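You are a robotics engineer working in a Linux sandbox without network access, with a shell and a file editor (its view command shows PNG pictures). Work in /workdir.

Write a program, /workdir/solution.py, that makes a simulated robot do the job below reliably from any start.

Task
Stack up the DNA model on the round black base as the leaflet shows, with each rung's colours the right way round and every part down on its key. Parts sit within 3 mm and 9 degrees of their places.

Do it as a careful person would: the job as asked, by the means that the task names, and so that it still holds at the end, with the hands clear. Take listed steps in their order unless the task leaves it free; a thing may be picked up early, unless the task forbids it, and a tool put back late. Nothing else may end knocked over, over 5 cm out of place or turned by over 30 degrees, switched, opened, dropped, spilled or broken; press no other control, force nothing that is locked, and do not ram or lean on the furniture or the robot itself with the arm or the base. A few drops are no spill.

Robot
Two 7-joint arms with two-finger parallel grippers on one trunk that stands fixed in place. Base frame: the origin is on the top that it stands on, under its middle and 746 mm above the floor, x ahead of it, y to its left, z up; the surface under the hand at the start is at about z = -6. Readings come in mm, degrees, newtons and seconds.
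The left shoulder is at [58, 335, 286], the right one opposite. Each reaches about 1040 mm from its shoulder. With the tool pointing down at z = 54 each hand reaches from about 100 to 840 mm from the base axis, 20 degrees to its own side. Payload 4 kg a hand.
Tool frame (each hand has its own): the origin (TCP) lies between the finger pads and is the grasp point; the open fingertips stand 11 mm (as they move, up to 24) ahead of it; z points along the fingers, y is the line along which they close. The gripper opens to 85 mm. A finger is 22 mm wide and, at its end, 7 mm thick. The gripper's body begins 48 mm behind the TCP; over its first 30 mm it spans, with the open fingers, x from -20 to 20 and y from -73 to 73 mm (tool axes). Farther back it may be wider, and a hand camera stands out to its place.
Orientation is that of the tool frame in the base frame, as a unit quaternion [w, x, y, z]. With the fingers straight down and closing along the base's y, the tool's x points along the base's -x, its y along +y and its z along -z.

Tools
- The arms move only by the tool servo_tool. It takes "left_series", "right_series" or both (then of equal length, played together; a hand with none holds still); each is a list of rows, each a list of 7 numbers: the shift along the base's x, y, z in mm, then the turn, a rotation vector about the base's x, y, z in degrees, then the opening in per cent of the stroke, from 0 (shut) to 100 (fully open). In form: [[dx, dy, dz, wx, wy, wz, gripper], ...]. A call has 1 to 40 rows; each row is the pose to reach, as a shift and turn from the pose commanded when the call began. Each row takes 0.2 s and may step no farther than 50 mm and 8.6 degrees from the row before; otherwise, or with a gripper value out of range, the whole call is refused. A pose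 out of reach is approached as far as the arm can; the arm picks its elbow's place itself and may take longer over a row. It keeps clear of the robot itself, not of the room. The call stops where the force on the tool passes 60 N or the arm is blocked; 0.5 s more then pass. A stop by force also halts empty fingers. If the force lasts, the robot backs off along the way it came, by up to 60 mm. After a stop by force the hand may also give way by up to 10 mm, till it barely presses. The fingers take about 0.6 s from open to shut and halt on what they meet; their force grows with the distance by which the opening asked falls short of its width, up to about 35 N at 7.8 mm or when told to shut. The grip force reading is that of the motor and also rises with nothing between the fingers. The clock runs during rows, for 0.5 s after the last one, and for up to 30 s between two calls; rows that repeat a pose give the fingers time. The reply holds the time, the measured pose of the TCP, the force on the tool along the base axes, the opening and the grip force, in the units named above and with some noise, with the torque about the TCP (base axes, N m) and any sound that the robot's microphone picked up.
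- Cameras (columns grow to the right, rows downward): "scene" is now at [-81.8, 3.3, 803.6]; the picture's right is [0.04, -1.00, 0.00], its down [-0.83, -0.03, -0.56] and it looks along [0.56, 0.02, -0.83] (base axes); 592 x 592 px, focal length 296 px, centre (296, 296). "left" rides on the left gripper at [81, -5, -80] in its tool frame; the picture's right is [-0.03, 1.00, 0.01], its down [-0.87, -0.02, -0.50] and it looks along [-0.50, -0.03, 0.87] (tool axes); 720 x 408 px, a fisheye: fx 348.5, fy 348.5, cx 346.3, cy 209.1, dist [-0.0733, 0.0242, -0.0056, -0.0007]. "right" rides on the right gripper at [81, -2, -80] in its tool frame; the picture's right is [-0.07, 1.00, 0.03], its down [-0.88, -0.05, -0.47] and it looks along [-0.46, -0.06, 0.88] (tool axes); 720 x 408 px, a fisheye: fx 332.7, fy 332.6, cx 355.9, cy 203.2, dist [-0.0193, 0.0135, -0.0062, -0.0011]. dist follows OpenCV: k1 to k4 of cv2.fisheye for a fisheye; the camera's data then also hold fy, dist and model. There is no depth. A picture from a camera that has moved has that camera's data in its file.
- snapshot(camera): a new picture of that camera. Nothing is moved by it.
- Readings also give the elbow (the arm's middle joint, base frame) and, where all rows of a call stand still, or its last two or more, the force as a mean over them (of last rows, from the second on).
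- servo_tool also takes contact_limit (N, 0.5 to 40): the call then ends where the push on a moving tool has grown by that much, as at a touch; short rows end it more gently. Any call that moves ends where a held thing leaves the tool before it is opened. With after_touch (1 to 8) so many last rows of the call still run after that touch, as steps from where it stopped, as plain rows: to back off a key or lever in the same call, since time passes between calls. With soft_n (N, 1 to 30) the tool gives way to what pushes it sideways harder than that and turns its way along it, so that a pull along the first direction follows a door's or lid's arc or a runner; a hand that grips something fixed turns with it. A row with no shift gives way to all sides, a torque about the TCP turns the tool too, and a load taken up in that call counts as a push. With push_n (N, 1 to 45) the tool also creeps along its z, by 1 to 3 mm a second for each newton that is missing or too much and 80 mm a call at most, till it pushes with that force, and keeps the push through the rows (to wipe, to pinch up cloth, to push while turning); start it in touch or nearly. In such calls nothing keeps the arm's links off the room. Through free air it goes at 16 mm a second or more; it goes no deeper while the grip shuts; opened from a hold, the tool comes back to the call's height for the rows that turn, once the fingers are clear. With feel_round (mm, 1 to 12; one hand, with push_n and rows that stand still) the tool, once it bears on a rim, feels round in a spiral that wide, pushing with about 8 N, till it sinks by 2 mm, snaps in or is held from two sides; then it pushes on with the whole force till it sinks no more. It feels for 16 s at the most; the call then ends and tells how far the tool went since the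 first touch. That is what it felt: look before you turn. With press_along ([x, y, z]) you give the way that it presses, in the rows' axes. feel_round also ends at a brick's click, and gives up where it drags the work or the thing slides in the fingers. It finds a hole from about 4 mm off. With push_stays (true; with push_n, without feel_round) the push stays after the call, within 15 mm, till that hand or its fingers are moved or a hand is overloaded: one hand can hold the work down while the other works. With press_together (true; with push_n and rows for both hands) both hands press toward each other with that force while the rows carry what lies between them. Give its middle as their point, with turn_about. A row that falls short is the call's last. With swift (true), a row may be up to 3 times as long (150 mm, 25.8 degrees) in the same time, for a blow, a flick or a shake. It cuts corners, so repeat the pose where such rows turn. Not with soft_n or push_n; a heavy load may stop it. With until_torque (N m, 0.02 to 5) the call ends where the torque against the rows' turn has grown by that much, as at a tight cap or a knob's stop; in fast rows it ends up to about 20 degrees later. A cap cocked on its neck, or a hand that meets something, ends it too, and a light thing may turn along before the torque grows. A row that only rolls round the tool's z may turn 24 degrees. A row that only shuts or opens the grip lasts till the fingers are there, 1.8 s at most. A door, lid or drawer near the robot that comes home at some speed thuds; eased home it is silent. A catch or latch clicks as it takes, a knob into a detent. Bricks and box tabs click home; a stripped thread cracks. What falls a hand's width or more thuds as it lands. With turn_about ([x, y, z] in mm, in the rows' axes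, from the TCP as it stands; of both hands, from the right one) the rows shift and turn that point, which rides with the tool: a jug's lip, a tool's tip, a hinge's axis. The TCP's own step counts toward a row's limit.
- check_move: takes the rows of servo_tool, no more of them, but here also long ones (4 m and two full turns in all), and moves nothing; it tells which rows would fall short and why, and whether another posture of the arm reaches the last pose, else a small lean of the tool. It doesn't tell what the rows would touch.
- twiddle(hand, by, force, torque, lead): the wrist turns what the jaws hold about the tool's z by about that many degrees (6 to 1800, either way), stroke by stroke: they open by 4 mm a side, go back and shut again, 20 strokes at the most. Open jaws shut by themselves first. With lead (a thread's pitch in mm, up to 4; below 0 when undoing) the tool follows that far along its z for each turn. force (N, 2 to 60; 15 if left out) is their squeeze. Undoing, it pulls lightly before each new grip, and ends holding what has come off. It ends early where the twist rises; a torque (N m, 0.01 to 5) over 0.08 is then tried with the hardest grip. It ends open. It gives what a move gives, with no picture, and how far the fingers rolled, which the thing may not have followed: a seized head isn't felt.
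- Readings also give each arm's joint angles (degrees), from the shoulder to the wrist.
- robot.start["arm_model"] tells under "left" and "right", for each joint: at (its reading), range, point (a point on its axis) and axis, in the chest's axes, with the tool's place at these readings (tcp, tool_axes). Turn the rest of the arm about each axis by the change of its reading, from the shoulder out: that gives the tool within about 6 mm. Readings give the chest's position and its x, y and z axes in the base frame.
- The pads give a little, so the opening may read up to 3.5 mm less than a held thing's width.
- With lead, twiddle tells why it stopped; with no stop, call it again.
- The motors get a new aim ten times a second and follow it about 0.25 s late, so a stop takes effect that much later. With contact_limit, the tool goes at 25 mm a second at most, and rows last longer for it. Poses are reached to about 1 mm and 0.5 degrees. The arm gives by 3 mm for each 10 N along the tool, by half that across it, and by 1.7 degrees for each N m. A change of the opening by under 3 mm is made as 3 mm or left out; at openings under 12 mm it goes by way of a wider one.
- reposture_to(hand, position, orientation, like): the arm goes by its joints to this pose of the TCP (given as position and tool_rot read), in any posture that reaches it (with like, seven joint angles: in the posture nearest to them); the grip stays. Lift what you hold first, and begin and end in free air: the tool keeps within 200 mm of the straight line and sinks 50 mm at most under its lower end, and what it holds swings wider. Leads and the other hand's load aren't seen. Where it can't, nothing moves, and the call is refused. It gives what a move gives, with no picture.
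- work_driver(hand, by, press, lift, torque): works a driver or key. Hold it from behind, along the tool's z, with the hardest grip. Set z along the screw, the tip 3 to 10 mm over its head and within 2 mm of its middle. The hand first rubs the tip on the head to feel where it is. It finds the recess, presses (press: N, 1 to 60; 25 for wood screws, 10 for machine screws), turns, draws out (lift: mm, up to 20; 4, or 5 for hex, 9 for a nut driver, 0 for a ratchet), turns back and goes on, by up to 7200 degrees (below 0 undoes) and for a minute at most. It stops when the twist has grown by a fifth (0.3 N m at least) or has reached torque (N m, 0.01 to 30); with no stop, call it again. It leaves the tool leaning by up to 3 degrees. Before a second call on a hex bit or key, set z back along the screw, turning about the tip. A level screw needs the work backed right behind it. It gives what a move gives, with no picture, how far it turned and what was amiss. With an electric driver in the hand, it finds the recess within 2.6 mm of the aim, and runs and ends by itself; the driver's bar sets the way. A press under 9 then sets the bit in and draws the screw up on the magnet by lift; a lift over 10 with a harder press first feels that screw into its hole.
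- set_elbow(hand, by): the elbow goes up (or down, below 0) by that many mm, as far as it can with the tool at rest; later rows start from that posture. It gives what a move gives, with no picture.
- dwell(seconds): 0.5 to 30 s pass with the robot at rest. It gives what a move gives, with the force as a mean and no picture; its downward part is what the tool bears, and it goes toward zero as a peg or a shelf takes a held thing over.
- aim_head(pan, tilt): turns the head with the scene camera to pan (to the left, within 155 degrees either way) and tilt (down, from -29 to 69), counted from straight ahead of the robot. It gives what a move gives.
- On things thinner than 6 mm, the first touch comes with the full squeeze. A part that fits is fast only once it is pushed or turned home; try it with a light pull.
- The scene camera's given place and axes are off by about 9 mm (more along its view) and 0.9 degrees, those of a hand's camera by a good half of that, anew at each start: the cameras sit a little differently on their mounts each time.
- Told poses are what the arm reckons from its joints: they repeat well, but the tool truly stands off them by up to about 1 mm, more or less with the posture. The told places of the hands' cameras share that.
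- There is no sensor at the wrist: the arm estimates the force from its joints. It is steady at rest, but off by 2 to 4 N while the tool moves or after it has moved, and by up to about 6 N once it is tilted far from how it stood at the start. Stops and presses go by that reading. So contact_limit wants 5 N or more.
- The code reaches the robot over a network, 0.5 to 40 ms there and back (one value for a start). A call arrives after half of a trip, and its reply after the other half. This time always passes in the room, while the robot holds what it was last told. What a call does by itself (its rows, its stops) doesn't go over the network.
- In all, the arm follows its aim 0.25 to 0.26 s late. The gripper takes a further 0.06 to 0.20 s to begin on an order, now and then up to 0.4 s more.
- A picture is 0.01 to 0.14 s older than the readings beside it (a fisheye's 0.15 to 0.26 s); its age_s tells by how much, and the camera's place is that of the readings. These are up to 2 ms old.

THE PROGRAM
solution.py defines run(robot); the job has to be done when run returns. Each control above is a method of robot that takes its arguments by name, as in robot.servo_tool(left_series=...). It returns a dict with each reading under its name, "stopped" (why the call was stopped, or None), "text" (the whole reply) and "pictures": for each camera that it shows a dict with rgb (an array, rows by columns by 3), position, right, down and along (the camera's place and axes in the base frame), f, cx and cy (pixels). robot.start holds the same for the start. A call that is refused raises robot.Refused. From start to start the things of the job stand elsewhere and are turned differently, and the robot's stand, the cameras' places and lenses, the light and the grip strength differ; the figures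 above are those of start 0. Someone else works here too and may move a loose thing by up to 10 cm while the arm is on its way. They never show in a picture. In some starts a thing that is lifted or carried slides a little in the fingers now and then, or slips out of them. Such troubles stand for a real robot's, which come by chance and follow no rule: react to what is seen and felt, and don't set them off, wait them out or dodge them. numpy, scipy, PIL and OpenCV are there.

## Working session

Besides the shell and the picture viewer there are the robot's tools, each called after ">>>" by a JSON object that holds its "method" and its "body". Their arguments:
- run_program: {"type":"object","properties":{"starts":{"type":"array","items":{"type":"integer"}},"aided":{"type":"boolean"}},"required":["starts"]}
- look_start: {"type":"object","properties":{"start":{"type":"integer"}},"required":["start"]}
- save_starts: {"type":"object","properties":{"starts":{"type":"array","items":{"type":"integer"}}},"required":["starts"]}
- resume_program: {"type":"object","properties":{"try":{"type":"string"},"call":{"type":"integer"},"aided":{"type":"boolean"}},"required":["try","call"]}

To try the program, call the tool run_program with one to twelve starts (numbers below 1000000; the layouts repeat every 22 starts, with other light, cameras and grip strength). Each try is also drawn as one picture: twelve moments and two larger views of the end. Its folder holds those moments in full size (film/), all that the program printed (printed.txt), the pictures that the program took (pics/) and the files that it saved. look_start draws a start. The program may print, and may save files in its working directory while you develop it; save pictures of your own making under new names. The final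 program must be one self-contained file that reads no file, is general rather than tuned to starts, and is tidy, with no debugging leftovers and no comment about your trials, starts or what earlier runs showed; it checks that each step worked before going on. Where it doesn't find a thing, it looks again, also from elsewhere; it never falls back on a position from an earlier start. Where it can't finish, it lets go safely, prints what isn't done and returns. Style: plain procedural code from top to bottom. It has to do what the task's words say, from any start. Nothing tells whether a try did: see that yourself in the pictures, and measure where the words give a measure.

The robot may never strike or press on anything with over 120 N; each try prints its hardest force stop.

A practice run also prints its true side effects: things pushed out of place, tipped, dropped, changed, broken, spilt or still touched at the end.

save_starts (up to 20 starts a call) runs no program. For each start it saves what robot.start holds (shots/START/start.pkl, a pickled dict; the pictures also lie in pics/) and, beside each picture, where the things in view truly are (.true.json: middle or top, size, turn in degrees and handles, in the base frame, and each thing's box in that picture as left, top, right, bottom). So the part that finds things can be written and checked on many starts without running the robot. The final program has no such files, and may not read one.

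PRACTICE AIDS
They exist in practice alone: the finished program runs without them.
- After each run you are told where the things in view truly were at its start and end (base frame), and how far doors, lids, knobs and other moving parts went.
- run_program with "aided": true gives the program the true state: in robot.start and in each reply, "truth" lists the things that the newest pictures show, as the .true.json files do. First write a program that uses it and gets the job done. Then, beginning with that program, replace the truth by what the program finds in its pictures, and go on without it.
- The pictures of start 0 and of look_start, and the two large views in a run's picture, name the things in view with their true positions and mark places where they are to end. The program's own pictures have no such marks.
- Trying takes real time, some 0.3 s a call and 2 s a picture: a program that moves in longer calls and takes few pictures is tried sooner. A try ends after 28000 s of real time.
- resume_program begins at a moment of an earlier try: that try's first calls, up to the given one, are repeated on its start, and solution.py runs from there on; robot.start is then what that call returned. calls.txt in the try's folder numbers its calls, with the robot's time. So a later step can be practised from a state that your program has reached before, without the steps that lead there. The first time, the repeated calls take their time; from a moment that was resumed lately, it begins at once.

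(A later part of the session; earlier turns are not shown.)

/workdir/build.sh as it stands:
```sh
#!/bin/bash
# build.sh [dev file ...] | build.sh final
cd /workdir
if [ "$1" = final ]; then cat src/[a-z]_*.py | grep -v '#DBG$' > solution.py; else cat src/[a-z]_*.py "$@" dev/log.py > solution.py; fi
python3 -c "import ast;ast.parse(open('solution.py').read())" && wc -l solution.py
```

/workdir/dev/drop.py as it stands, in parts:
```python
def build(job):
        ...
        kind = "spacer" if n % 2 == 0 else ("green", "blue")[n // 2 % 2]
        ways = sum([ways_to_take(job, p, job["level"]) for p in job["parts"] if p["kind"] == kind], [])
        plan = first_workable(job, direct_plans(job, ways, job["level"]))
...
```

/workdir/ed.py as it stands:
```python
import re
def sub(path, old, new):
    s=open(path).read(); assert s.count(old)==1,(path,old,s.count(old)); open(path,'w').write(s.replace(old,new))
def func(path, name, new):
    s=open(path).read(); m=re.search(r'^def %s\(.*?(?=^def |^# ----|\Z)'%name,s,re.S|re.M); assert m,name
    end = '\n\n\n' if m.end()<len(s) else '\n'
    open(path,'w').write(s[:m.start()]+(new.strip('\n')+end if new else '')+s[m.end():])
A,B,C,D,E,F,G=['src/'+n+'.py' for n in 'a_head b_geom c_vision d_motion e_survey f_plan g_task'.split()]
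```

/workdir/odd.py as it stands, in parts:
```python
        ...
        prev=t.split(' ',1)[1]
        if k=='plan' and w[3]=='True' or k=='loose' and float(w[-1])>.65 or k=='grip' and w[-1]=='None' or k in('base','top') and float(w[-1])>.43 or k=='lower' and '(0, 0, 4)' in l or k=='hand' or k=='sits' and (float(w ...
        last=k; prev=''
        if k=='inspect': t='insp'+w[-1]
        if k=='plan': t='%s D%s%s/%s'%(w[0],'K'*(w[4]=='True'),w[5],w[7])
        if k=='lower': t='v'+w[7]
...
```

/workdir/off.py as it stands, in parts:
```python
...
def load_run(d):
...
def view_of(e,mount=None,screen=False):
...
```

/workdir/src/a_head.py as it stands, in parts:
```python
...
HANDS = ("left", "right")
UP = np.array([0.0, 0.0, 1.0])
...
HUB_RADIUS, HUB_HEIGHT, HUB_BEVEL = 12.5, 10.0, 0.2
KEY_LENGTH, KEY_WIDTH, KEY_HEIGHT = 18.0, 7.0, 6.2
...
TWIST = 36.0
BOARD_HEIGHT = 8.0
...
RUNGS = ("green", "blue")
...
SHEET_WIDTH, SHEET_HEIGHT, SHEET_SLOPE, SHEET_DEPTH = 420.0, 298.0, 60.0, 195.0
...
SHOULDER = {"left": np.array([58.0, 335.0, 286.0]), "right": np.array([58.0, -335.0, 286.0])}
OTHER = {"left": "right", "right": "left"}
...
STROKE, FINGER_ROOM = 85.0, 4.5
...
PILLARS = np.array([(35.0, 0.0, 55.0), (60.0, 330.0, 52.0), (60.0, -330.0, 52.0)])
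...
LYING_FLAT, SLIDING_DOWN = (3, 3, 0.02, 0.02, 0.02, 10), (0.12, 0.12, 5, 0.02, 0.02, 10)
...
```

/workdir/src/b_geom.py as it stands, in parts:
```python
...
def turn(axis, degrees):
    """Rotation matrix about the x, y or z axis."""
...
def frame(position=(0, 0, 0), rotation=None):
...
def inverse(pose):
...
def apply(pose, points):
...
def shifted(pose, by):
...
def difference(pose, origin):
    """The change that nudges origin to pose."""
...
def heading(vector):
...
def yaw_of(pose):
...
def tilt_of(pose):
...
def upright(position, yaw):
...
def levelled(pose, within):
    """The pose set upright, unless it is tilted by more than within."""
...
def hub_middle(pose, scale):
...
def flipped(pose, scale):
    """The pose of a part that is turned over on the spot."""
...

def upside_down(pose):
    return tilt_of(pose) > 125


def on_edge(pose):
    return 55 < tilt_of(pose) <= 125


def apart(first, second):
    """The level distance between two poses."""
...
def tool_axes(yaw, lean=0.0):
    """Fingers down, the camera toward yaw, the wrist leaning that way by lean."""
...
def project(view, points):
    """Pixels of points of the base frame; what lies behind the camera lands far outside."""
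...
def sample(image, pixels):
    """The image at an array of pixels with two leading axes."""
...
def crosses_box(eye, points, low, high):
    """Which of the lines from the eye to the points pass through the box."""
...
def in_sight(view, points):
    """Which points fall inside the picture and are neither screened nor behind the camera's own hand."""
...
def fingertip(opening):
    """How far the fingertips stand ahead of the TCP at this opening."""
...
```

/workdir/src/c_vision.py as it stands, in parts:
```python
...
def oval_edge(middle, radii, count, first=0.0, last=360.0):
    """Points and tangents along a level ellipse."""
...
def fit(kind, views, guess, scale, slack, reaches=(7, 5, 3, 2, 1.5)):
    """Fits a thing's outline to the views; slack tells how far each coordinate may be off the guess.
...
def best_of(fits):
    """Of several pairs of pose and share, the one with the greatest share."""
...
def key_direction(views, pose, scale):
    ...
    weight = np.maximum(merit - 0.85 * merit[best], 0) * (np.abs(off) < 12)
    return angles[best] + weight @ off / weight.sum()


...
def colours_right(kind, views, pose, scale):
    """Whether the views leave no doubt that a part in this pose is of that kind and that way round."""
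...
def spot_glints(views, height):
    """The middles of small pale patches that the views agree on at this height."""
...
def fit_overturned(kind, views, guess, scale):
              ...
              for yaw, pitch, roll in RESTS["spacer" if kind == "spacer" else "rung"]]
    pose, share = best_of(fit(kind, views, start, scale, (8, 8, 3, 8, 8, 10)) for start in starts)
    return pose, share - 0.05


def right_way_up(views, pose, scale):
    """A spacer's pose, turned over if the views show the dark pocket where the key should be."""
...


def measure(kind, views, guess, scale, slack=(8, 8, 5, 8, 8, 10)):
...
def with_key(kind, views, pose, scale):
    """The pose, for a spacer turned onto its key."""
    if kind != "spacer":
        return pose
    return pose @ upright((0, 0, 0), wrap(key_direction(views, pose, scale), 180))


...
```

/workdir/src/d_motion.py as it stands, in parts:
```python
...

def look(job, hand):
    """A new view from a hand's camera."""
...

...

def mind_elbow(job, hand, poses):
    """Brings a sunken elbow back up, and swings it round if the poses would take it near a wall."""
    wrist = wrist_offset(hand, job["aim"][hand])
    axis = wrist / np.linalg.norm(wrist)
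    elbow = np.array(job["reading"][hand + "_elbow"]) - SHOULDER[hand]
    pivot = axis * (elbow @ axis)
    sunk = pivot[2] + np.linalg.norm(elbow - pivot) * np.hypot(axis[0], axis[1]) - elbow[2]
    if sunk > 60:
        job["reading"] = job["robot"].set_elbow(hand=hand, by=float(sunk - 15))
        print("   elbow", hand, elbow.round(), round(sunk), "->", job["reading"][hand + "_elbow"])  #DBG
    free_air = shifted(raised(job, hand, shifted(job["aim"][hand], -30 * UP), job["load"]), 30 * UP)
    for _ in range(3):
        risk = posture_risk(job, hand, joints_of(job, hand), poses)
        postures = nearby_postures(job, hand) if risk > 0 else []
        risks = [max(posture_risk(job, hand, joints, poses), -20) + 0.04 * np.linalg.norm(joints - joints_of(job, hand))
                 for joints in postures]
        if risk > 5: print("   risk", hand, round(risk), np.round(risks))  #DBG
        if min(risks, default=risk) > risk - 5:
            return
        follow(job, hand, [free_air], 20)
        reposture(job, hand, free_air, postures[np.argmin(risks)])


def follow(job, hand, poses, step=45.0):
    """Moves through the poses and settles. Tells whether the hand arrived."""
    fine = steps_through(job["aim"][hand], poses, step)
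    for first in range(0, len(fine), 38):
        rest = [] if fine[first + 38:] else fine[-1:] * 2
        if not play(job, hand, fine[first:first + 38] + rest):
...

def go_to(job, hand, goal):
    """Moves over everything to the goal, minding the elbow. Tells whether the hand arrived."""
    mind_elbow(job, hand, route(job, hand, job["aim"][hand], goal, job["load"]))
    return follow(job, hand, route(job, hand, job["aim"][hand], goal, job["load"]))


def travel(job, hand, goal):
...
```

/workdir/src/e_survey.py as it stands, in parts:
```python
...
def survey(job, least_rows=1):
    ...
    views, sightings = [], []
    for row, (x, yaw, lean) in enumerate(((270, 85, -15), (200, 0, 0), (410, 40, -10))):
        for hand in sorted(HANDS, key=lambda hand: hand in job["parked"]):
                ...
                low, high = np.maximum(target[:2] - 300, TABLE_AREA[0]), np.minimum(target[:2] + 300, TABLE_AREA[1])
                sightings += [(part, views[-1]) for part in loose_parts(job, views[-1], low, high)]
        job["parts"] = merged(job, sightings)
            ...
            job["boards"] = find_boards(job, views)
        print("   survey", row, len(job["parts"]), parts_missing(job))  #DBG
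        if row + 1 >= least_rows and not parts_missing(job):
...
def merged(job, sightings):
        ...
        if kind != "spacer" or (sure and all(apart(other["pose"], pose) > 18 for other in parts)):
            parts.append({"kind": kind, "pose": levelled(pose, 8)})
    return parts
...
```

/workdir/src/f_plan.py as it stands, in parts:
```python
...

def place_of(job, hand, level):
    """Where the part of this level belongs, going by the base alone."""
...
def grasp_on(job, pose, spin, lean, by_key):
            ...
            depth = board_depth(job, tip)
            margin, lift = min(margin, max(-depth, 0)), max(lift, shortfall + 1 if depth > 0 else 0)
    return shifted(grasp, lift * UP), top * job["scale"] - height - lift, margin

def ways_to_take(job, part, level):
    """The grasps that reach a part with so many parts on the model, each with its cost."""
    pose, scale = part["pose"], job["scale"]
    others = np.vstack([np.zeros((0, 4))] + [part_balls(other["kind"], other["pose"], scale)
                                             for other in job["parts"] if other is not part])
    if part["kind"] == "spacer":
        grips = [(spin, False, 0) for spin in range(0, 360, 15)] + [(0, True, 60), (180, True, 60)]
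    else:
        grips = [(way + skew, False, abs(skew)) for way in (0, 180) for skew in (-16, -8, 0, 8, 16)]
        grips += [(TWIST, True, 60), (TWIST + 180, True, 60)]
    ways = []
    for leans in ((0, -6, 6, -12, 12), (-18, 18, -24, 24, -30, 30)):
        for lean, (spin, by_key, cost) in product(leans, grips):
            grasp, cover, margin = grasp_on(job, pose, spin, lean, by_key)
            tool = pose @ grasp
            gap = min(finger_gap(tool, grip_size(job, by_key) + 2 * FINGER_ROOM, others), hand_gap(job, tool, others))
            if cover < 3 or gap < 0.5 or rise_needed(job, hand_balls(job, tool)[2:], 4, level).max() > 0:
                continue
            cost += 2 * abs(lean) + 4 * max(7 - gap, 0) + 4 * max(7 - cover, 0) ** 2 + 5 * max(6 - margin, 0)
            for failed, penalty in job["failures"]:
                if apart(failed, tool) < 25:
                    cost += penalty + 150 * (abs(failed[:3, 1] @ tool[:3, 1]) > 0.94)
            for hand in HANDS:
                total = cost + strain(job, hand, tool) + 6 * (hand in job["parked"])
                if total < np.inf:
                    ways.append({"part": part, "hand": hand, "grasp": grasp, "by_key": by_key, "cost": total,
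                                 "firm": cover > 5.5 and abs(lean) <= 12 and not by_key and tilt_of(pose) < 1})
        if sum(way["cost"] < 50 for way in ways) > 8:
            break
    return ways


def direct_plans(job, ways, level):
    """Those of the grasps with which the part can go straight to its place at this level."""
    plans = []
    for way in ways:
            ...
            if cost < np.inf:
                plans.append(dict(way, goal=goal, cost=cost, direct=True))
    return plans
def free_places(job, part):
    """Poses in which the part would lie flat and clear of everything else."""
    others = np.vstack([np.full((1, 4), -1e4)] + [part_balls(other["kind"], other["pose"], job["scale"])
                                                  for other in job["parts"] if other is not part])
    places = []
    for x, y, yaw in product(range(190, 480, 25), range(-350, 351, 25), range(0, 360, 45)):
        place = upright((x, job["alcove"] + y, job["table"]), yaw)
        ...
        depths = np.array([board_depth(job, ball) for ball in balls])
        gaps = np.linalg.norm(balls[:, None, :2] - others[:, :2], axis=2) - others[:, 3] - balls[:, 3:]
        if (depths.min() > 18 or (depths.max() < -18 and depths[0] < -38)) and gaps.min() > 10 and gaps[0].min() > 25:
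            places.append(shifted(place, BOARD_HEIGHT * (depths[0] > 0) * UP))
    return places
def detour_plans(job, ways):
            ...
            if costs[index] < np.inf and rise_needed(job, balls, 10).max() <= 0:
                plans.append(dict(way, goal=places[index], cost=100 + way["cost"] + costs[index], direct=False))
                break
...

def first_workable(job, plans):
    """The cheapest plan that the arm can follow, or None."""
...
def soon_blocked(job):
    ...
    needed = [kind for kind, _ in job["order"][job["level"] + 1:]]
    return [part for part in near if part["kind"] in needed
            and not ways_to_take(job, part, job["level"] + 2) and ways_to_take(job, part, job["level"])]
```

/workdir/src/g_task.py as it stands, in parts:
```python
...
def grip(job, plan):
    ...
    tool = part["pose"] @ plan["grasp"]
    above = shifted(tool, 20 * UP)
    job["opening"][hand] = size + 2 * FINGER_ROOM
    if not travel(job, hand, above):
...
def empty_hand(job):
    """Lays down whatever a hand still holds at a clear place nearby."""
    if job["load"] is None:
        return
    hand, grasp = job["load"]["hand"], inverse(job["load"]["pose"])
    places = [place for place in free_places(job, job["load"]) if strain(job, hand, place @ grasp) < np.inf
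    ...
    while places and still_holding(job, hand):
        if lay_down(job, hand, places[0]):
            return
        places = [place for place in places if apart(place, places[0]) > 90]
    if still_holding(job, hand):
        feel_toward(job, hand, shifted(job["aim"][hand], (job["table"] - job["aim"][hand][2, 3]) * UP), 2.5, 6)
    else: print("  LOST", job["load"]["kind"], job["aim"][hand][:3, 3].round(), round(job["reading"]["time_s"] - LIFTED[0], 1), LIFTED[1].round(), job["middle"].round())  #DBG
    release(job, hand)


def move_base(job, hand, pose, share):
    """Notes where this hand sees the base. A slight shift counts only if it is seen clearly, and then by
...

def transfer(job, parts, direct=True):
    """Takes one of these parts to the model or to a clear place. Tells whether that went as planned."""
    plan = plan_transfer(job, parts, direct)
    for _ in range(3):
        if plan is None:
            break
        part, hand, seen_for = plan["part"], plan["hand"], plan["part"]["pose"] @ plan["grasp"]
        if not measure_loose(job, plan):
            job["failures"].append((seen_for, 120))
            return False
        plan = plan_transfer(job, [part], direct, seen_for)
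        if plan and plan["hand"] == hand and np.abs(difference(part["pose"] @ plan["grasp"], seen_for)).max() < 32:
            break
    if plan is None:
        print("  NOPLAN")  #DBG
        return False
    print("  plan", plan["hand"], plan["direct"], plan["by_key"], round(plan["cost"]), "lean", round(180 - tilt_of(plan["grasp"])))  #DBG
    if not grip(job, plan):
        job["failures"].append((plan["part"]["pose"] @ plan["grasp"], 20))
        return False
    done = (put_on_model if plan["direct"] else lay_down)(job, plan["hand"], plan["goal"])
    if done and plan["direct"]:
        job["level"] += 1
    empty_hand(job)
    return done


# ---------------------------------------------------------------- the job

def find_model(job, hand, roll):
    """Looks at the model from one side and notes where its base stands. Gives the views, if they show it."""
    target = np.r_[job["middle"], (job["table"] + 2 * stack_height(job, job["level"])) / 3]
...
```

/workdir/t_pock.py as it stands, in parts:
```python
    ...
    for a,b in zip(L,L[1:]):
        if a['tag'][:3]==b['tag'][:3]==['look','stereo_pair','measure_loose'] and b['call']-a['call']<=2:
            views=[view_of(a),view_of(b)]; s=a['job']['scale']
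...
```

View /workdir/v/a.png

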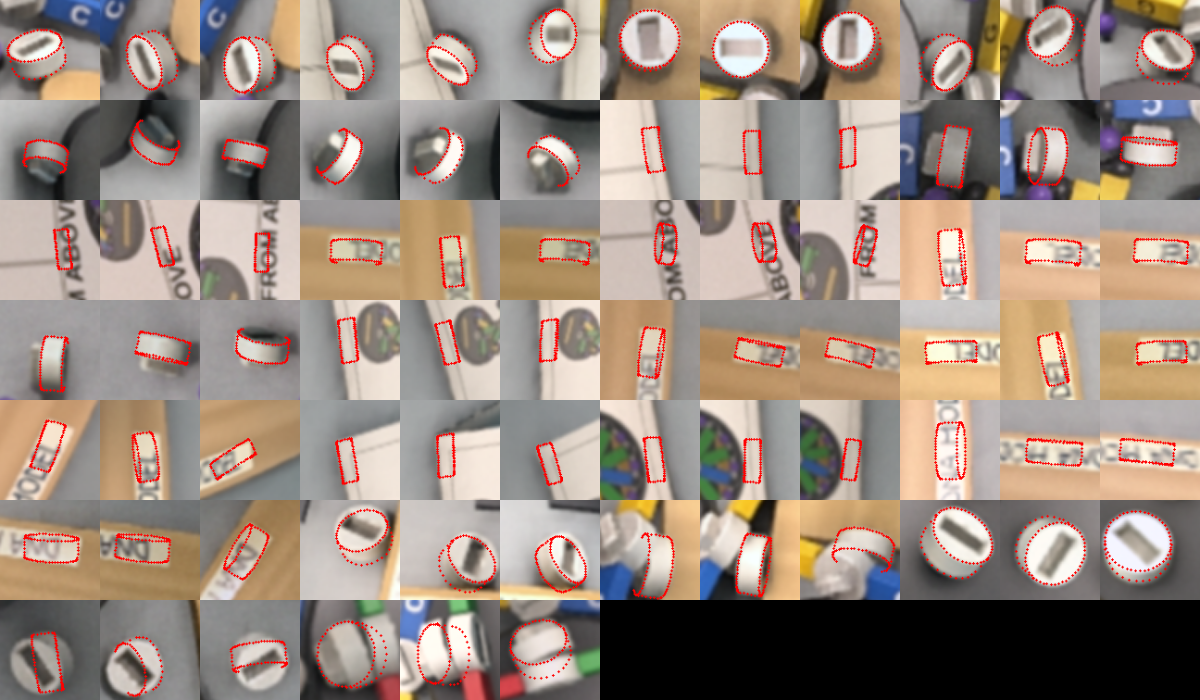

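```bash
cd /workdir && cat > e4.py <<'E'
from ed import *
sub(B,'''def upside_down(pose):''','''def fallen(pose):
    return tilt_of(pose) > 55


def upside_down(pose):''')
sub(B,"return 55 < tilt_of(pose) <= 125","return fallen(pose) and not upside_down(pose)")
func(C,'right_way_up','''def key_where_expected(views, pose, scale):
    """Whether the views agree with the pose on which face of the hub has the dark pocket."""
    evidence, height = 0.0, 0 if on_edge(pose) else KEY_HEIGHT / 2
    for sign, face in ((1, pose), (-1, flipped(pose, scale))):
        rings = [apply(face, oval_edge((0, 0, HUB_HEIGHT + z), radius, 16)[None, :, :3] * scale)
                 for z, radius in ((height, 1), (0, HUB_RADIUS - 2))]
        for view in views:
            eye = apply(inverse(face), view["pose"][:3, 3])
            middle, rim = (np.median(sample(view["image"], project(view, ring)).mean(2)) for ring in rings)
            evidence += sign * max(eye[2] / np.linalg.norm(eye) - 0.2, 0) * (min(middle / (rim + 1e-3), 1) - 0.72)
    return evidence >= 0


def right_way_round(kind, views, pose, scale):
    """The pose, for a spacer turned over if its key is not where expected."""
    return pose if kind != "spacer" or key_where_expected(views, pose, scale) else flipped(pose, scale)
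''')
sub(C,'''    if kind != "spacer":
        return pose
    return pose @ upright''','''    if kind != "spacer" or fallen(pose):
        return pose
    return pose @ upright''')
sub(C,"return angles[best] + weight @ off / weight.sum()","return angles[best] + weight @ off / (weight.sum() + 1e-9)")
sub(C,"fit(kind, views, start, scale, (8, 8, 3, 8, 8, 10)) for","fit(kind, views, start, scale, (8, 8, 1, 4, 4, 10)) for")

# motion
func(D,'mind_elbow','''def mind_elbow(job, hand, poses):
    """Brings a sunken elbow back up, and swings it round if the poses would take it near a wall.

    Tells whether the arm may then follow them.
    """
    wrist = wrist_offset(hand, job["aim"][hand])
    axis = wrist / np.linalg.norm(wrist)
    elbow = np.array(job["reading"][hand + "_elbow"]) - SHOULDER[hand]
    pivot = axis * (elbow @ axis)
    sunk = pivot[2] + np.linalg.norm(elbow - pivot) * np.hypot(axis[0], axis[1]) - elbow[2]
    if sunk > 60:
        job["reading"] = job["robot"].set_elbow(hand=hand, by=float(sunk - 15))
        print("   elbow", hand, elbow.round(), round(sunk), "->", job["reading"][hand + "_elbow"])  #DBG
    free_air = shifted(raised(job, hand, shifted(job["aim"][hand], -30 * UP), load_in(job, hand)), 30 * UP)
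    risk = posture_risk(job, hand, joints_of(job, hand), poses)
    for _ in range(3):
        postures = nearby_postures(job, hand) if risk > 0 else []
        risks = [max(posture_risk(job, hand, joints, poses), -20) + 0.04 * np.linalg.norm(joints - joints_of(job, hand))
                 for joints in postures]
        if risk > 5: print("   risk", hand, round(risk), np.round(risks))  #DBG
        if min(risks, default=risk) > risk - 5:
            break
        follow(job, hand, [free_air], 20)
        reposture(job, hand, free_air, postures[np.argmin(risks)])
        risk = posture_risk(job, hand, joints_of(job, hand), poses)
    if risk >= 40: print("   UNSAFE", hand, round(risk))  #DBG
    return risk < max(40, posture_risk(job, hand, joints_of(job, hand), []) + 5)
''')
func(D,'go_to','''def go_to(job, hand, goal):
    """Moves over everything to the goal, minding the elbow. Tells whether the hand arrived."""
    load = load_in(job, hand)
    return (mind_elbow(job, hand, route(job, hand, job["aim"][hand], goal, load))
            and follow(job, hand, route(job, hand, job["aim"][hand], goal, load)))
''')
sub(D,'''def look(job, hand):''','''def load_in(job, hand):
    return job["load"] if job["load"] is not None and job["load"]["hand"] == hand else None


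def look(job, hand):''')

# survey
sub(E,"(200, 0, 0), (410","(180, 0, 12), (410")
sub(E,'''        print("   survey", row''','''        if row and count_missing(job, "spacer"):
            job["parts"] += fallen_spacers(job, views)[:count_missing(job, "spacer")]
        print("   survey", row''')
sub(E,'''print("   survey", row, len(job["parts"]), parts_missing(job))''','''print("   survey", row, len(job["parts"]), [(p["kind"], p["pose"][:3, 3].round().tolist(), round(tilt_of(p["pose"]))) for p in job["parts"] if fallen(p["pose"])] or parts_missing(job))''')
sub(E,'''"pose": levelled(pose, 8)})''','''"pose": right_way_round(kind, views, levelled(pose, 8), job["scale"])})''')
func(E,'loose_parts','''def in_the_open(job, view, point):
    """Whether a point is neither within nor behind the model's stem, the leaflet or the robot's feet."""
    eye, half = view["pose"][:3, 3], HUB_RADIUS * job["scale"] + 2
    stem = np.r_[job["middle"] - half, job["table"]], np.r_[job["middle"] + half, stack_height(job, job["level"])]
    to_sheet, face = inverse(job["sheet"]), ((-SHEET_WIDTH / 2, 0, -5), (SHEET_WIDTH / 2, SHEET_HEIGHT, 5))
    return not (crosses_box(eye, point, *stem) or crosses_box(apply(to_sheet, eye), apply(to_sheet, point), *face)
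                or np.any(np.linalg.norm(point[:2] - PILLARS[:, :2], axis=1) < PILLARS[:, 2]))


def loose_parts(job, view, low, high):
    """The parts in a view, without what the model and the leaflet's print only make look like one."""
    return [part for part in spot_parts(view, low, high, job["table"] + 0.6 * BOARD_HEIGHT, job["scale"])
            if in_the_open(job, view, apply(part["pose"], HUB_HEIGHT * UP))]


def fallen_spacers(job, views):
    """What looks like a spacer that has fallen over, from several sides at once; the clearest first."""
    scale, known, found = job["scale"], other_balls(job, None), []
    for middle in spot_glints(views, job["table"] + 19):
        around = middle + oval_edge((0, 0, 0), 25, 8)[:, :3]
        near = [view for view in views if in_sight(view, around).all() and in_the_open(job, view, middle)]
        near = sorted(near, key=lambda view: np.linalg.norm(view["pose"][:3, 3] - middle))[:3]
        if len(near) < 2 or np.any(np.linalg.norm(known[:, :2] - middle[:2], axis=1) < known[:, 3] + 2):
            continue
        depth = board_depth(job, middle)
        for foot in [job["table"]] * (depth < 10) + [job["table"] + BOARD_HEIGHT] * (depth > -10):
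            pose, share = fit_overturned("spacer", near, upright((*middle[:2], foot), 0), scale)
            hub = hub_middle(pose, scale)
            if share > 0.55 and abs(hub[2] - foot - HUB_RADIUS * scale) < 4 and in_the_open(job, near[0], hub):
                found.append({"kind": "spacer", "pose": right_way_round("spacer", near, pose, scale), "share": share})
    return sorted(found, key=lambda part: setbacks(job, part["pose"]) / 600 - part["share"])


def setbacks(job, pose):
    """The penalty for what has gone wrong near this place before."""
    return sum(penalty for failed, penalty in job["failures"] if apart(failed, pose) < 35)


def other_balls(job, part):
    """The balls of all loose parts but this one."""
    return np.vstack([np.zeros((0, 4))] + [part_balls(other["kind"], other["pose"], job["scale"])
                                           for other in job["parts"] if other is not part])
''')
func(E,'parts_missing','''def count_missing(job, kind):
    needed = [other for other, _ in job["order"][job["level"]:]]
    return max(needed.count(kind) - [part["kind"] for part in job["parts"]].count(kind), 0)


def parts_missing(job):
    return any(count_missing(job, kind) for kind in ("spacer", *RUNGS))
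''')

# planning
sub(F,'''            margin, lift = min(margin, max(-depth, 0)), max(lift, shortfall + 1 if depth > 0 else 0)''',
'''            margin = min(margin, max(-depth, 0))
            lift = max(lift, shortfall + 1 if depth > 0 else shortfall - BOARD_HEIGHT)''')
func(F,'ways_to_take','''def ways_to_take(job, part, level):
    """The grasps that reach a part with so many parts on the model, each with its cost."""
    over, others = upside_down(part["pose"]), other_balls(job, part)
    pose = flipped(part["pose"], job["scale"]) if over else part["pose"]
    if part["kind"] == "spacer":
        grips = [(spin, False, 0) for spin in range(0, 360, 15)]
    else:
        grips = [(way + skew, False, abs(skew)) for way in (0, 180) for skew in (-16, -8, 0, 8, 16)]
    if not over:
        grips += [(spin, True, 60) for spin in key_spins(part["kind"])]
    ways = []
    for leans in ((0, -6, 6, -12, 12), (-18, 18, -24, 24, -30, 30)):
        for lean, (spin, by_key, cost) in product(leans, grips):
            grasp, cover, margin = grasp_on(job, pose, spin, lean, by_key)
            tool = pose @ grasp
            gap = min(finger_gap(tool, grip_size(job, by_key) + 2 * FINGER_ROOM, others), hand_gap(job, tool, others))
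            if cover < 3 or gap < 0.5 or rise_needed(job, hand_balls(job, tool)[2:], 4, level).max() > 0:
                continue
            cost += 2 * abs(lean) + 4 * max(7 - gap, 0) + 4 * max(7 - cover, 0) ** 2 + 5 * max(6 - margin, 0)
            cost += 60 * abs(tool[2, 1]) + setbacks(job, tool) + 150 * failed_alike(job, tool)
            firm = cover > 5.5 and abs(lean) <= 12 and not by_key and tilt_of(part["pose"]) < 1
            for hand in HANDS:
                total = cost + strain(job, hand, tool) + 6 * (hand in job["parked"])
                if total < np.inf:
                    ways.append({"part": part, "hand": hand, "grasp": inverse(part["pose"]) @ tool,
                                 "by_key": by_key, "firm": firm, "cost": total})
        if sum(way["cost"] < 50 for way in ways) > 8:
            break
    return ways


def failed_alike(job, tool):
    """How often the fingers have failed about here, closing along about the same line."""
    return sum(apart(failed, tool) < 25 and abs(failed[:3, 1] @ tool[:3, 1]) > 0.94 for failed, _ in job["failures"])
''')
sub(F,'''def place_of(job''','''def key_spins(kind):
    """The tool's turns against a part with which the fingers close on its key."""
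    return (0, 180) if kind == "spacer" else (TWIST, TWIST + 180)


def place_of(job''')
sub(F,"cost=cost, direct=True))",'cost=cost, deed="stack"))')
sub(F,"costs[index], direct=False))",'costs[index], deed="lay"))')
sub(F,'''    others = np.vstack([np.full((1, 4), -1e4)] + [part_balls(other["kind"], other["pose"], job["scale"])
                                                  for other in job["parts"] if other is not part])
    places = []
''','''    others, places = other_balls(job, part), []
''')
sub(F,'''        gaps = np.linalg.norm(balls[:, None, :2] - others[:, :2], axis=2) - others[:, 3] - balls[:, 3:]
        if (depths.min() > 18 or (depths.max() < -18 and depths[0] < -38)) and gaps.min() > 10 and gaps[0].min() > 25:
''','''        spans = np.linalg.norm(balls[:, None, :2] - others[:, :2], axis=2) - others[:, 3]
        gaps = spans.min(1, initial=100) - balls[:, 3]
        if (depths.min() > 18 or (depths.max() < -18 and depths[0] < -38)) and gaps.min() > 10 and gaps[0] > 25:
''')
sub(F,'''def first_workable(job''','''def handover_plans(job, part):
    """Plans that hold a part which lies upside down out to the other hand, for it to take the key."""
    plans = []
    for way in sorted(ways_to_take(job, part, job["level"]), key=lambda way: way["cost"])[:12]:
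        hand, side = way["hand"], np.sign(SHOULDER[way["hand"]][1])
        for roll, spin in product(range(0, 360, 30), key_spins(part["kind"])):
            goal = frame((job["middle"][0] + 140, 0.7 * job["alcove"], job["table"] + 100),
                         turn("x", 90 * side) @ turn("z", roll))
            taking = grasp_on(job, goal, spin, 0, True)[0]
            holds = ((hand, way["grasp"]), (OTHER[hand], taking))
            rise = max(raised(job, who, goal @ hold)[2, 3] - (goal @ hold)[2, 3] for who, hold in holds)
            goal = shifted(goal, (rise + 10) * UP)
            cost = way["cost"] + 0.1 * rise + sum(strain(job, who, goal @ hold) for who, hold in holds)
            if cost < np.inf:
                plans.append(dict(way, goal=goal, taking=taking, cost=cost, deed="hand over"))
    return plans


def tipping_plans(job, part):
    """Plans that push over a part which lies on edge with shut fingers, best from the side of its key."""
    pose, others, plans = part["pose"], other_balls(job, part), []
    for side, facing, lean, hand in product((0, 180), (1, -1), (0, -15, 15, -30, 30), HANDS):
        back = turn("z", heading(pose[:3, 2]) + side)[:, 0]
        axes = tool_axes(heading(facing * back), lean)
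        corner = hub_middle(pose, job["scale"]) + (18 + 0.2 * abs(lean)) * back + 6 * UP
        tool = frame(corner - axes @ (-11 * facing, 0, fingertip(0)), axes)
        push = -(30 + 0.2 * abs(lean)) * back
        ends = (tool, shifted(tool, push))
        gap = min(min(finger_gap(end, 0, others), hand_gap(job, end, others)) for end in ends)
        if max(rise_needed(job, hand_balls(job, end)[2:], 4).max() for end in ends) <= 0:
            cost = side + abs(lean) + 30 * max(1 - gap, 0) + setbacks(job, tool)
            cost += max(strain(job, hand, end) for end in ends)
            plans.append({"part": part, "hand": hand, "grasp": inverse(pose) @ tool, "goal": shifted(pose, push),
                          "cost": cost, "deed": "tip"})
    return [plan for plan in plans if plan["cost"] < np.inf]


def first_workable(job''')
func(F,'plan_transfer','''def preferring(like, plans):
    """The plans, made dearer the more their tool is turned away from a pose that it is near already."""
    if like is not None:
        for plan in plans:
            plan["cost"] += 0.4 * min(np.linalg.norm(difference(plan["part"]["pose"] @ plan["grasp"], like)[3:]), 60)
    return plans


def plan_transfer(job, parts, direct, like):
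    """The best way to bring one of these parts to the model, by way of a clear place if need be."""
    ways = [preferring(like, ways_to_take(job, part, job["level"])) for part in parts]
    for way in sum(ways, []):
        way["cost"] += 0.3 * min(np.linalg.norm(way["part"]["pose"][:2, 3] - job["middle"]) - 170, 0)
    plan = first_workable(job, direct_plans(job, sum(ways, []), job["level"])) if direct else None
    if plan is not None and plan["cost"] < 150:
        return plan
    for some in sorted(ways, key=lambda some: min((way["cost"] for way in some), default=np.inf)):
        detour = first_workable(job, detour_plans(job, some))
        if detour is not None:
            return detour if plan is None or detour["cost"] < plan["cost"] else plan
    return plan


def choose_plan(job, parts, direct, like=None):
    """What to do next with one of these parts; one that has fallen over is righted first if that is easy."""
    plans = [plan for part in parts if fallen(part["pose"])
             for plan in (tipping_plans if on_edge(part["pose"]) else handover_plans)(job, part)]
    righting = first_workable(job, preferring(like, plans))
    if righting is not None and righting["cost"] < 120:
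        return righting
    return plan_transfer(job, [part for part in parts if not fallen(part["pose"])], direct, like) or righting
''')
sub(F,'''if part["kind"] in needed
''','''if part["kind"] in needed and not fallen(part["pose"])
''')

# task
func(G,'measure_loose','''def sight_loose(job, hand, views, part):
    """A loose part's pose as the close views show it, or None if it no longer lies there."""
    kind, scale = part["kind"], job["scale"]
    middle = hub_middle(part["pose"], scale) - HUB_HEIGHT / 2 * scale * UP
    spotted = [other for view in views for other in spot_parts(view, middle - 90, middle + 90, middle[2], scale)]
    guesses = [other["pose"] for other in spotted if same_part(other, part, 15)]
    guesses.append(flipped(part["pose"], scale) if kind == "spacer" and upside_down(part["pose"]) else part["pose"])
    pose, share = best_of(measure(kind, views, guess, scale) for guess in guesses)
    if kind != "spacer":
        pose, share = best_of([(pose, share), fit_overturned(kind, views, pose, scale)])
    pose, _ = fit(kind, views, with_key(kind, views, pose, scale), scale, (3, 3, 3, 8, 8, 3), (3, 2, 1.5))
    pose = right_way_round(kind, views, pose, scale)
    print("  loose", kind, hand, pose[:3, 3].round(1), round(yaw_of(pose), 1), "tilt", round(tilt_of(pose), 1), round(share, 2))  #DBG
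    if tilt_of(pose) < (8 if kind == "spacer" else 3):
        pose, _ = fit(kind, views, levelled(pose, 90), scale, (3, 3, 3, 0.02, 0.02, 10), (3, 2, 1.5))
        sink = min(job["base"][hand][2, 3] + np.array([0, BOARD_HEIGHT]) - pose[2, 3], key=abs)
        if abs(sink) < 3.5:
            pose, _ = fit(kind, views, shifted(pose, 0.7 * sink * UP), scale, LYING_FLAT, (4, 3, 2, 1.5))
    on_rung = any(other["kind"] != kind == "spacer" and apart(other["pose"], pose) < 12 for other in spotted)
    return pose if share > 0.55 and not on_rung and (fallen(pose) or colours_right(kind, views, pose, scale)) else None


def measure_loose(job, plan):
    """Measures the plan's part close up. Tells whether it still lies there."""
    hand, part = plan["hand"], plan["part"]
    views = stereo_pair(job, hand, part["pose"] @ plan["grasp"], 55)
    pose = sight_loose(job, hand, views, part) if views else None
    if pose is not None:
        part["pose"] = pose
    return pose is not None
''')
sub(G,'''    above = shifted(tool, 20 * UP)
    job["opening"]''','''    above = shifted(tool, 20 * np.sign(part["pose"][2, 2]) * part["pose"][:3, 2])
    job["opening"]''')
sub(G,'''def move_base(job''','''def tip_over(job, plan):
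    """Pushes over a part that lies on edge."""
    hand, start = plan["hand"], plan["part"]["pose"] @ plan["grasp"]
    job["opening"][hand] = 0.0
    if travel(job, hand, shifted(start, 20 * UP)):
        if not feel_toward(job, hand, start, 2.5, 7):
            feel_toward(job, hand, plan["goal"] @ plan["grasp"], 2.5, 7)
        print("  TIP", difference(tool_pose(job, hand), plan["goal"] @ plan["grasp"]).round(1))  #DBG
        follow(job, hand, [shifted(job["aim"][hand], 25 * UP)], 8)


def hand_over(job, plan):
    """Holds the load out to the other hand, which feels for it and takes its key. Tells whether it did."""
    giver, taker, load = plan["hand"], OTHER[plan["hand"]], job["load"]
    size, taken = grip_size(job, True), False
    if travel(job, giver, plan["goal"] @ inverse(load["pose"])) and still_holding(job, giver):
        tool = tool_pose(job, giver) @ load["pose"] @ plan["taking"]
        job["opening"][taker] = size + 3 * FINGER_ROOM
        job["parked"].discard(taker)
        if go_to(job, taker, tool @ frame(-70 * UP)) and follow(job, taker, [tool @ frame(-20 * UP)], 15):
            look(job, taker)  #DBG
            if feel_toward(job, taker, tool @ frame(10 * UP), 1.0, 6):
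                print("  MET", (inverse(tool) @ tool_pose(job, taker))[:3, 3].round(1))  #DBG
                set_opening(job, taker, 0.0)
                taken = still_holding(job, taker) and grip_width(job, taker) < size + 4
                print("  TAKEN", taken, grip_width(job, taker), job["reading"][taker + "_force"])  #DBG
                look(job, taker)  #DBG
            free = giver if taken else taker
            set_opening(job, free, load["size"] + 3 * FINGER_ROOM)
            follow(job, free, [job["aim"][free] @ frame(-70 * UP)], 12)
    if taken:
        load.update(hand=taker, pose=inverse(plan["taking"]), size=size)
    else:
        load["pose"] = flipped(load["pose"], job["scale"]) @ frame(-KEY_HEIGHT * UP)
    return taken


def move_base(job''')
func(G,'transfer','''def transfer(job, parts, direct=True):
    """Takes one of these parts to the model or to a clear place. Tells whether it is known to be there now."""
    plan = choose_plan(job, parts, direct)
    for _ in range(3):
        if plan is None:
            break
        part, hand, seen_for = plan["part"], plan["hand"], plan["part"]["pose"] @ plan["grasp"]
        if not measure_loose(job, plan):
            job["failures"].append((seen_for, 120))
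            return False
        plan = choose_plan(job, [part], direct, seen_for)
        if plan and plan["hand"] == hand and np.abs(difference(part["pose"] @ plan["grasp"], seen_for)).max() < 32:
            break
    if plan is None:
        print("  NOPLAN")  #DBG
        return False
    print("  plan", plan["hand"], plan["deed"] == "stack", plan.get("by_key"), round(plan["cost"]), "lean", round(180 - tilt_of(plan["grasp"])), plan["deed"])  #DBG
    if plan["deed"] == "tip":
        tip_over(job, plan)
    if plan["deed"] == "tip" or not grip(job, plan):
        job["failures"].append((plan["part"]["pose"] @ plan["grasp"], 20))
        return False
    if plan["deed"] == "hand over":
        taken = hand_over(job, plan)
        return empty_hand(job) and taken
    done = (put_on_model if plan["deed"] == "stack" else lay_down)(job, plan["hand"], plan["goal"])
    if done and plan["deed"] == "stack":
        job["level"] += 1
    empty_hand(job)
    return done
''')
sub(G,'''    """Lays down whatever a hand still holds at a clear place nearby."""
    if job["load"] is None:
        return
''','''    """Lays down whatever a hand still holds at a clear place nearby. Tells whether that went as planned."""
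    if job["load"] is None:
        return True
''')
sub(G,'''places[0]):
            return
''','''places[0]):
            return True
''')
sub(G,'''job["middle"].round())  #DBG
    release(job, hand)
''','''job["middle"].round())  #DBG
    release(job, hand)
    return False
''')
E
python3 e4.py; ./build.sh; cat > t_loose.py <<'E'
# sight_loose on logged close-ups against truth
from t_ov import *
n=0
for d in sys.argv[1:]:
    L=load_run(d); o=[]
    for a,b in zip(L,L[1:]):
        if a['tag'][:3]==b['tag'][:3]==['look','stereo_pair','measure_loose'] and b['call']-a['call']<=2:
            views=[view_of(a),view_of(b)]
            mid=(apply(views[0]['tool'],(0,0,24))+apply(views[1]['tool'],(0,0,24)))/2
            p=min(a['job']['parts'],key=lambda p:np.linalg.norm(p['pose'][:2,3]-mid[:2]))
            ts=[t for t in b['truth'] if kind_of(t)==p['kind'] and np.linalg.norm(np.array(t['centre'][:2])-p['pose'][:2,3])<14]
            pose=sight_loose(a['job'],a['hand'],views,p); n+=1
            if (pose is None)!=(not ts) or ts and (abs(tilt_of(pose)-ts[0]['tilt'])>6 or ts[0]['tilt']>50): o.append((b['call'],p['kind'],pose is not None and round(tilt_of(pose)),ts and ts[0]['tilt']))
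    if o: print(d,o,flush=True)
print(n)
E
(python3 t_loose.py runs/016* > o1.txt 2>&1 &  python3 t_loose.py runs/014* > o2.txt 2>&1; wait); cat o1.txt o2.txt
```

```text
2003 solution.py
runs/016_start201 [(412, 'spacer', 12, 0)]
runs/016_start203 [(385, 'spacer', 179, 180), (616, 'spacer', 179, 180)]
runs/016_start206 [(476, 'spacer', 148, 149), (481, 'spacer', 149, 149), (495, 'spacer', 180, 180), (556, 'spacer', 177, 180), (617, 'spacer', 177, []), (696, 'spacer', 179, 180)]
206
210
```

```bash
cd /workdir && cat > dev/flip.py <<'E'


true_put, true_size, true_transfer, DONE = put_on_model, grip_size, transfer, set()
MOST_ATTEMPTS = 7
def turn_down(job, kind):
    """dev: lays an upright part upside down"""
    global grip_size
    ways = [w for p in job["parts"] if p["kind"] == kind and not fallen(p["pose"]) for w in ways_to_take(job, p, job["level"]) if w["by_key"]]
    way = min(ways, key=lambda w: w["cost"])
    if not measure_loose(job, way): return
    way = min((w for w in ways_to_take(job, way["part"], job["level"]) if w["by_key"] and w["hand"] == way["hand"]), key=lambda w: w["cost"])
    hand, side, plans = way["hand"], np.sign(SHOULDER[way["hand"]][1]), []
    for roll, spin in product(range(0, 360, 30), (0, 180)):
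        goal = frame((job["middle"][0] + 140, 0.7 * job["alcove"], job["table"] + 250), turn("x", -90 * side) @ turn("z", roll))
        taking = flipped(frame(), job["scale"]) @ grasp_on(job, goal, spin, 0, False)[0]
        plans.append(dict(way, goal=goal, taking=taking, cost=abs(split_turn(hand, goal @ way["grasp"])[2]) ** 2 + abs(split_turn(OTHER[hand], goal @ taking)[2]) ** 2))
    plan = min(plans, key=lambda p: p["cost"]); taker = OTHER[hand]
    if not grip(job, plan): return
    load = job["load"]
    print("FLIP", travel(job, hand, plan["goal"] @ inverse(load["pose"])))
    tool = tool_pose(job, hand) @ load["pose"] @ plan["taking"]
    job["opening"][taker] = 40; job["parked"].discard(taker)
    print("FLIP", go_to(job, taker, tool @ frame(-70 * UP)), follow(job, taker, [tool @ frame(-1 * UP)], 8))
    set_opening(job, taker, 0); set_opening(job, hand, 20); follow(job, hand, [job["aim"][hand] @ frame(-70 * UP)], 12)
    load.update(hand=taker, size=grip_size(job, False), pose=flipped(inverse(plan["taking"]), job["scale"]) @ frame(-KEY_HEIGHT * UP, turn("x", RNG.choice([0, 20, -20]))))
    empty_hand(job)
def put_on_model(job, hand, goal):
    if job["level"] in DONE: return true_put(job, hand, goal)
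    DONE.add(job["level"])
    places = sorted(free_places(job, job["load"]), key=lambda p: abs(p[0, 3] - 370) + .3 * abs(p[1, 3] - job["alcove"]) + RNG.uniform(0, 60))
    spot = places[0][:3, 3]; out = heading(spot - SHOULDER[hand])
    axes = turn("x", np.sign(spot[1] - job["alcove"]) * RNG.uniform(62, 80)) @ tool_axes(0 if job["load"]["kind"] != "spacer" else -90 * np.sign(spot[1] - job["alcove"]))
    tool = raised(job, hand, frame(spot, axes), job["load"])
    print("DROP", job["load"]["kind"], travel(job, hand, tool), tool[:3, 3].round())
    set_opening(job, hand, 60); follow(job, hand, [job["aim"][hand] @ frame(-40 * UP)], 40); job["load"] = None
    return False
def transfer(job, parts, direct=True):
    global RNG
    if not DONE: RNG = np.random.default_rng(int(job["middle"][1] * 10 + 5000))
    if job["level"] >= LAST: raise job["robot"].Refused("end of test")
    if job["level"] not in DONE and job["level"] in TURNED:
        DONE.add(job["level"]); turn_down(job, job["order"][job["level"]][0]); return False
    return true_transfer(job, parts, direct)
LAST, TURNED = 4, (0, 1)
E
./build.sh dev/flip.py; sed -i "s/if k=='plan': t='%s D%s%s\/%s'%(w\[0\],'K'\*(w\[4\]=='True'),w\[5\],w\[7\])/if k=='plan': t='%s %s%s%s\/%s'%(w[0],w[8] if len(w)>8 else 'D','K'*(w[4]=='True'),w[5],w[7])/; s/k=='loose' and float(w\[-1\])>.65/k=='loose' and float(w[-1])>.6 and float(w[-2])<40/" odd.py
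```

```text
2047 solution.py
```

>>> {"method": "run_program", "body": {"starts": [0,9], "aided": true}}

```text
start 0: the program ran to its end; ended at 1006 s after 526 calls; force stops 0; side effects: double helix rung was dropped, not set down; picture: runs/017_start0/film.png
truly, at the start (base frame, mm): green and red rung middle [318.0, -273.0, 12.0], turned -9.0 degrees; helix spacer middle [186.0, -123.0, 9.0], turned 35.0 degrees; yellow and blue rung middle [313.0, -142.0, 12.0], turned 6.0 degrees; helix spacer middle [223.0, -305.0, 9.0], turned 51.0 degrees; yellow and blue rung middle [271.0, 281.0, 12.0], turned 179.0 degrees; helix spacer middle [211.0, -252.0, 9.0], turned 9.0 degrees; green and red rung middle [282.0, 161.0, 12.0], turned 12.0 degrees; helix spacer middle [208.0, -342.0, 9.0], turned 24.0 degrees; green and red rung middle [324.0, -357.0, 12.0], turned 157.0 degrees; helix spacer middle [187.0, 339.0, 9.0], turned -157.0 degrees; yellow and blue rung middle [305.0, -200.0, 12.0], turned 1.0 degrees; helix spacer middle [154.0, 283.0, 9.0], turned -165.0 degrees; green and red rung middle [280.0, 228.0, 12.0], turned 176.0 degrees; helix spacer middle [176.0, 227.0, 9.0], turned -92.0 degrees; yellow and blue rung middle [318.0, 395.0, 11.0], turned -106.0 degrees; helix leaflet middle [561.0, 148.0, 126.0], turned -99.0 degrees
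truly, at the end (base frame, mm): green and red rung middle [318.0, -273.0, 12.0], turned -9.0 degrees; helix spacer middle [397.0, 73.0, 2.0], turned 38.0 degrees; yellow and blue rung middle [405.0, 230.0, 4.0], turned -24.0 degrees; helix spacer middle [266.0, -2.0, 60.0], turned -40.0 degrees; yellow and blue rung middle [266.0, -2.0, 53.0], turned -77.0 degrees; helix spacer middle [211.0, -252.0, 9.0], turned 9.0 degrees; green and red rung middle [414.0, -125.0, 4.0], turned -90.0 degrees; helix spacer middle [208.0, -342.0, 9.0], turned 24.0 degrees; green and red rung middle [324.0, -357.0, 12.0], turned 157.0 degrees; helix spacer middle [187.0, 339.0, 9.0], turned -157.0 degrees; yellow and blue rung middle [305.0, -200.0, 12.0], turned 1.0 degrees; helix spacer middle [154.0, 283.0, 9.0], turned -165.0 degrees; green and red rung middle [267.0, -2.0, 33.0], turned -112.0 degrees; helix spacer middle [267.0, -2.0, 41.0], turned -77.0 degrees; yellow and blue rung middle [318.0, 395.0, 11.0], turned -106.0 degrees
@526 Not done: the robot refused a move (end of test). The model has 4 of its 15 parts.

start 9: the program ran to its end; ended at 919 s after 468 calls; force stops 0; side effects: pressed on wall hall with the arm or base; picture: runs/017_start9/film.png
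truly, at the start (base frame, mm): green and red rung middle [272.0, -124.0, 12.0], turned -174.0 degrees; helix spacer middle [120.0, -168.0, 1.0], turned -75.0 degrees; yellow and blue rung middle [279.0, 237.0, 12.0], turned -23.0 degrees; helix spacer middle [167.0, 352.0, 10.0], turned 140.0 degrees; yellow and blue rung middle [252.0, -44.0, 12.0], turned -29.0 degrees; helix spacer middle [183.0, 312.0, 10.0], turned -100.0 degrees; green and red rung middle [287.0, -194.0, 12.0], turned 2.0 degrees; helix spacer middle [193.0, 242.0, 10.0], turned 3.0 degrees; green and red rung middle [300.0, 360.0, 12.0], turned -2.0 degrees; helix spacer middle [228.0, 496.0, 1.0], turned 36.0 degrees; yellow and blue rung middle [303.0, 284.0, 12.0], turned -14.0 degrees; helix spacer middle [183.0, -63.0, 10.0], turned -110.0 degrees; green and red rung middle [293.0, 424.0, 12.0], turned -7.0 degrees; helix spacer middle [270.0, 17.0, 10.0], turned 58.0 degrees; yellow and blue rung middle [369.0, 488.0, 3.0], turned 174.0 degrees; helix leaflet middle [578.0, 80.0, 126.0], turned -109.0 degrees
truly, at the end (base frame, mm): green and red rung middle [467.0, -179.0, 3.0], turned 137.0 degrees; helix spacer middle [120.0, -168.0, 1.0], turned -75.0 degrees; yellow and blue rung middle [408.0, 171.0, 3.0], turned -108.0 degrees; helix spacer middle [167.0, 352.0, 10.0], turned 140.0 degrees; yellow and blue rung middle [238.0, 123.0, 52.0], turned -71.0 degrees; helix spacer middle [183.0, 312.0, 10.0], turned -100.0 degrees; green and red rung middle [239.0, 123.0, 33.0], turned -108.0 degrees; helix spacer middle [238.0, 123.0, 59.0], turned 146.0 degrees; green and red rung middle [300.0, 360.0, 12.0], turned -2.0 degrees; helix spacer middle [228.0, 496.0, 1.0],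 turned 36.0 degrees; yellow and blue rung middle [303.0, 284.0, 12.0], turned -14.0 degrees; helix spacer middle [238.0, 123.0, 40.0], turned -72.0 degrees; green and red rung middle [293.0, 424.0, 12.0], turned -7.0 degrees; helix spacer middle [390.0, 46.0, 1.0], turned 0.0 degrees; yellow and blue rung middle [369.0, 488.0, 3.0], turned 174.0 degrees
@468 Not done: the robot refused a move (end of test). The model has 4 of its 15 parts.
```

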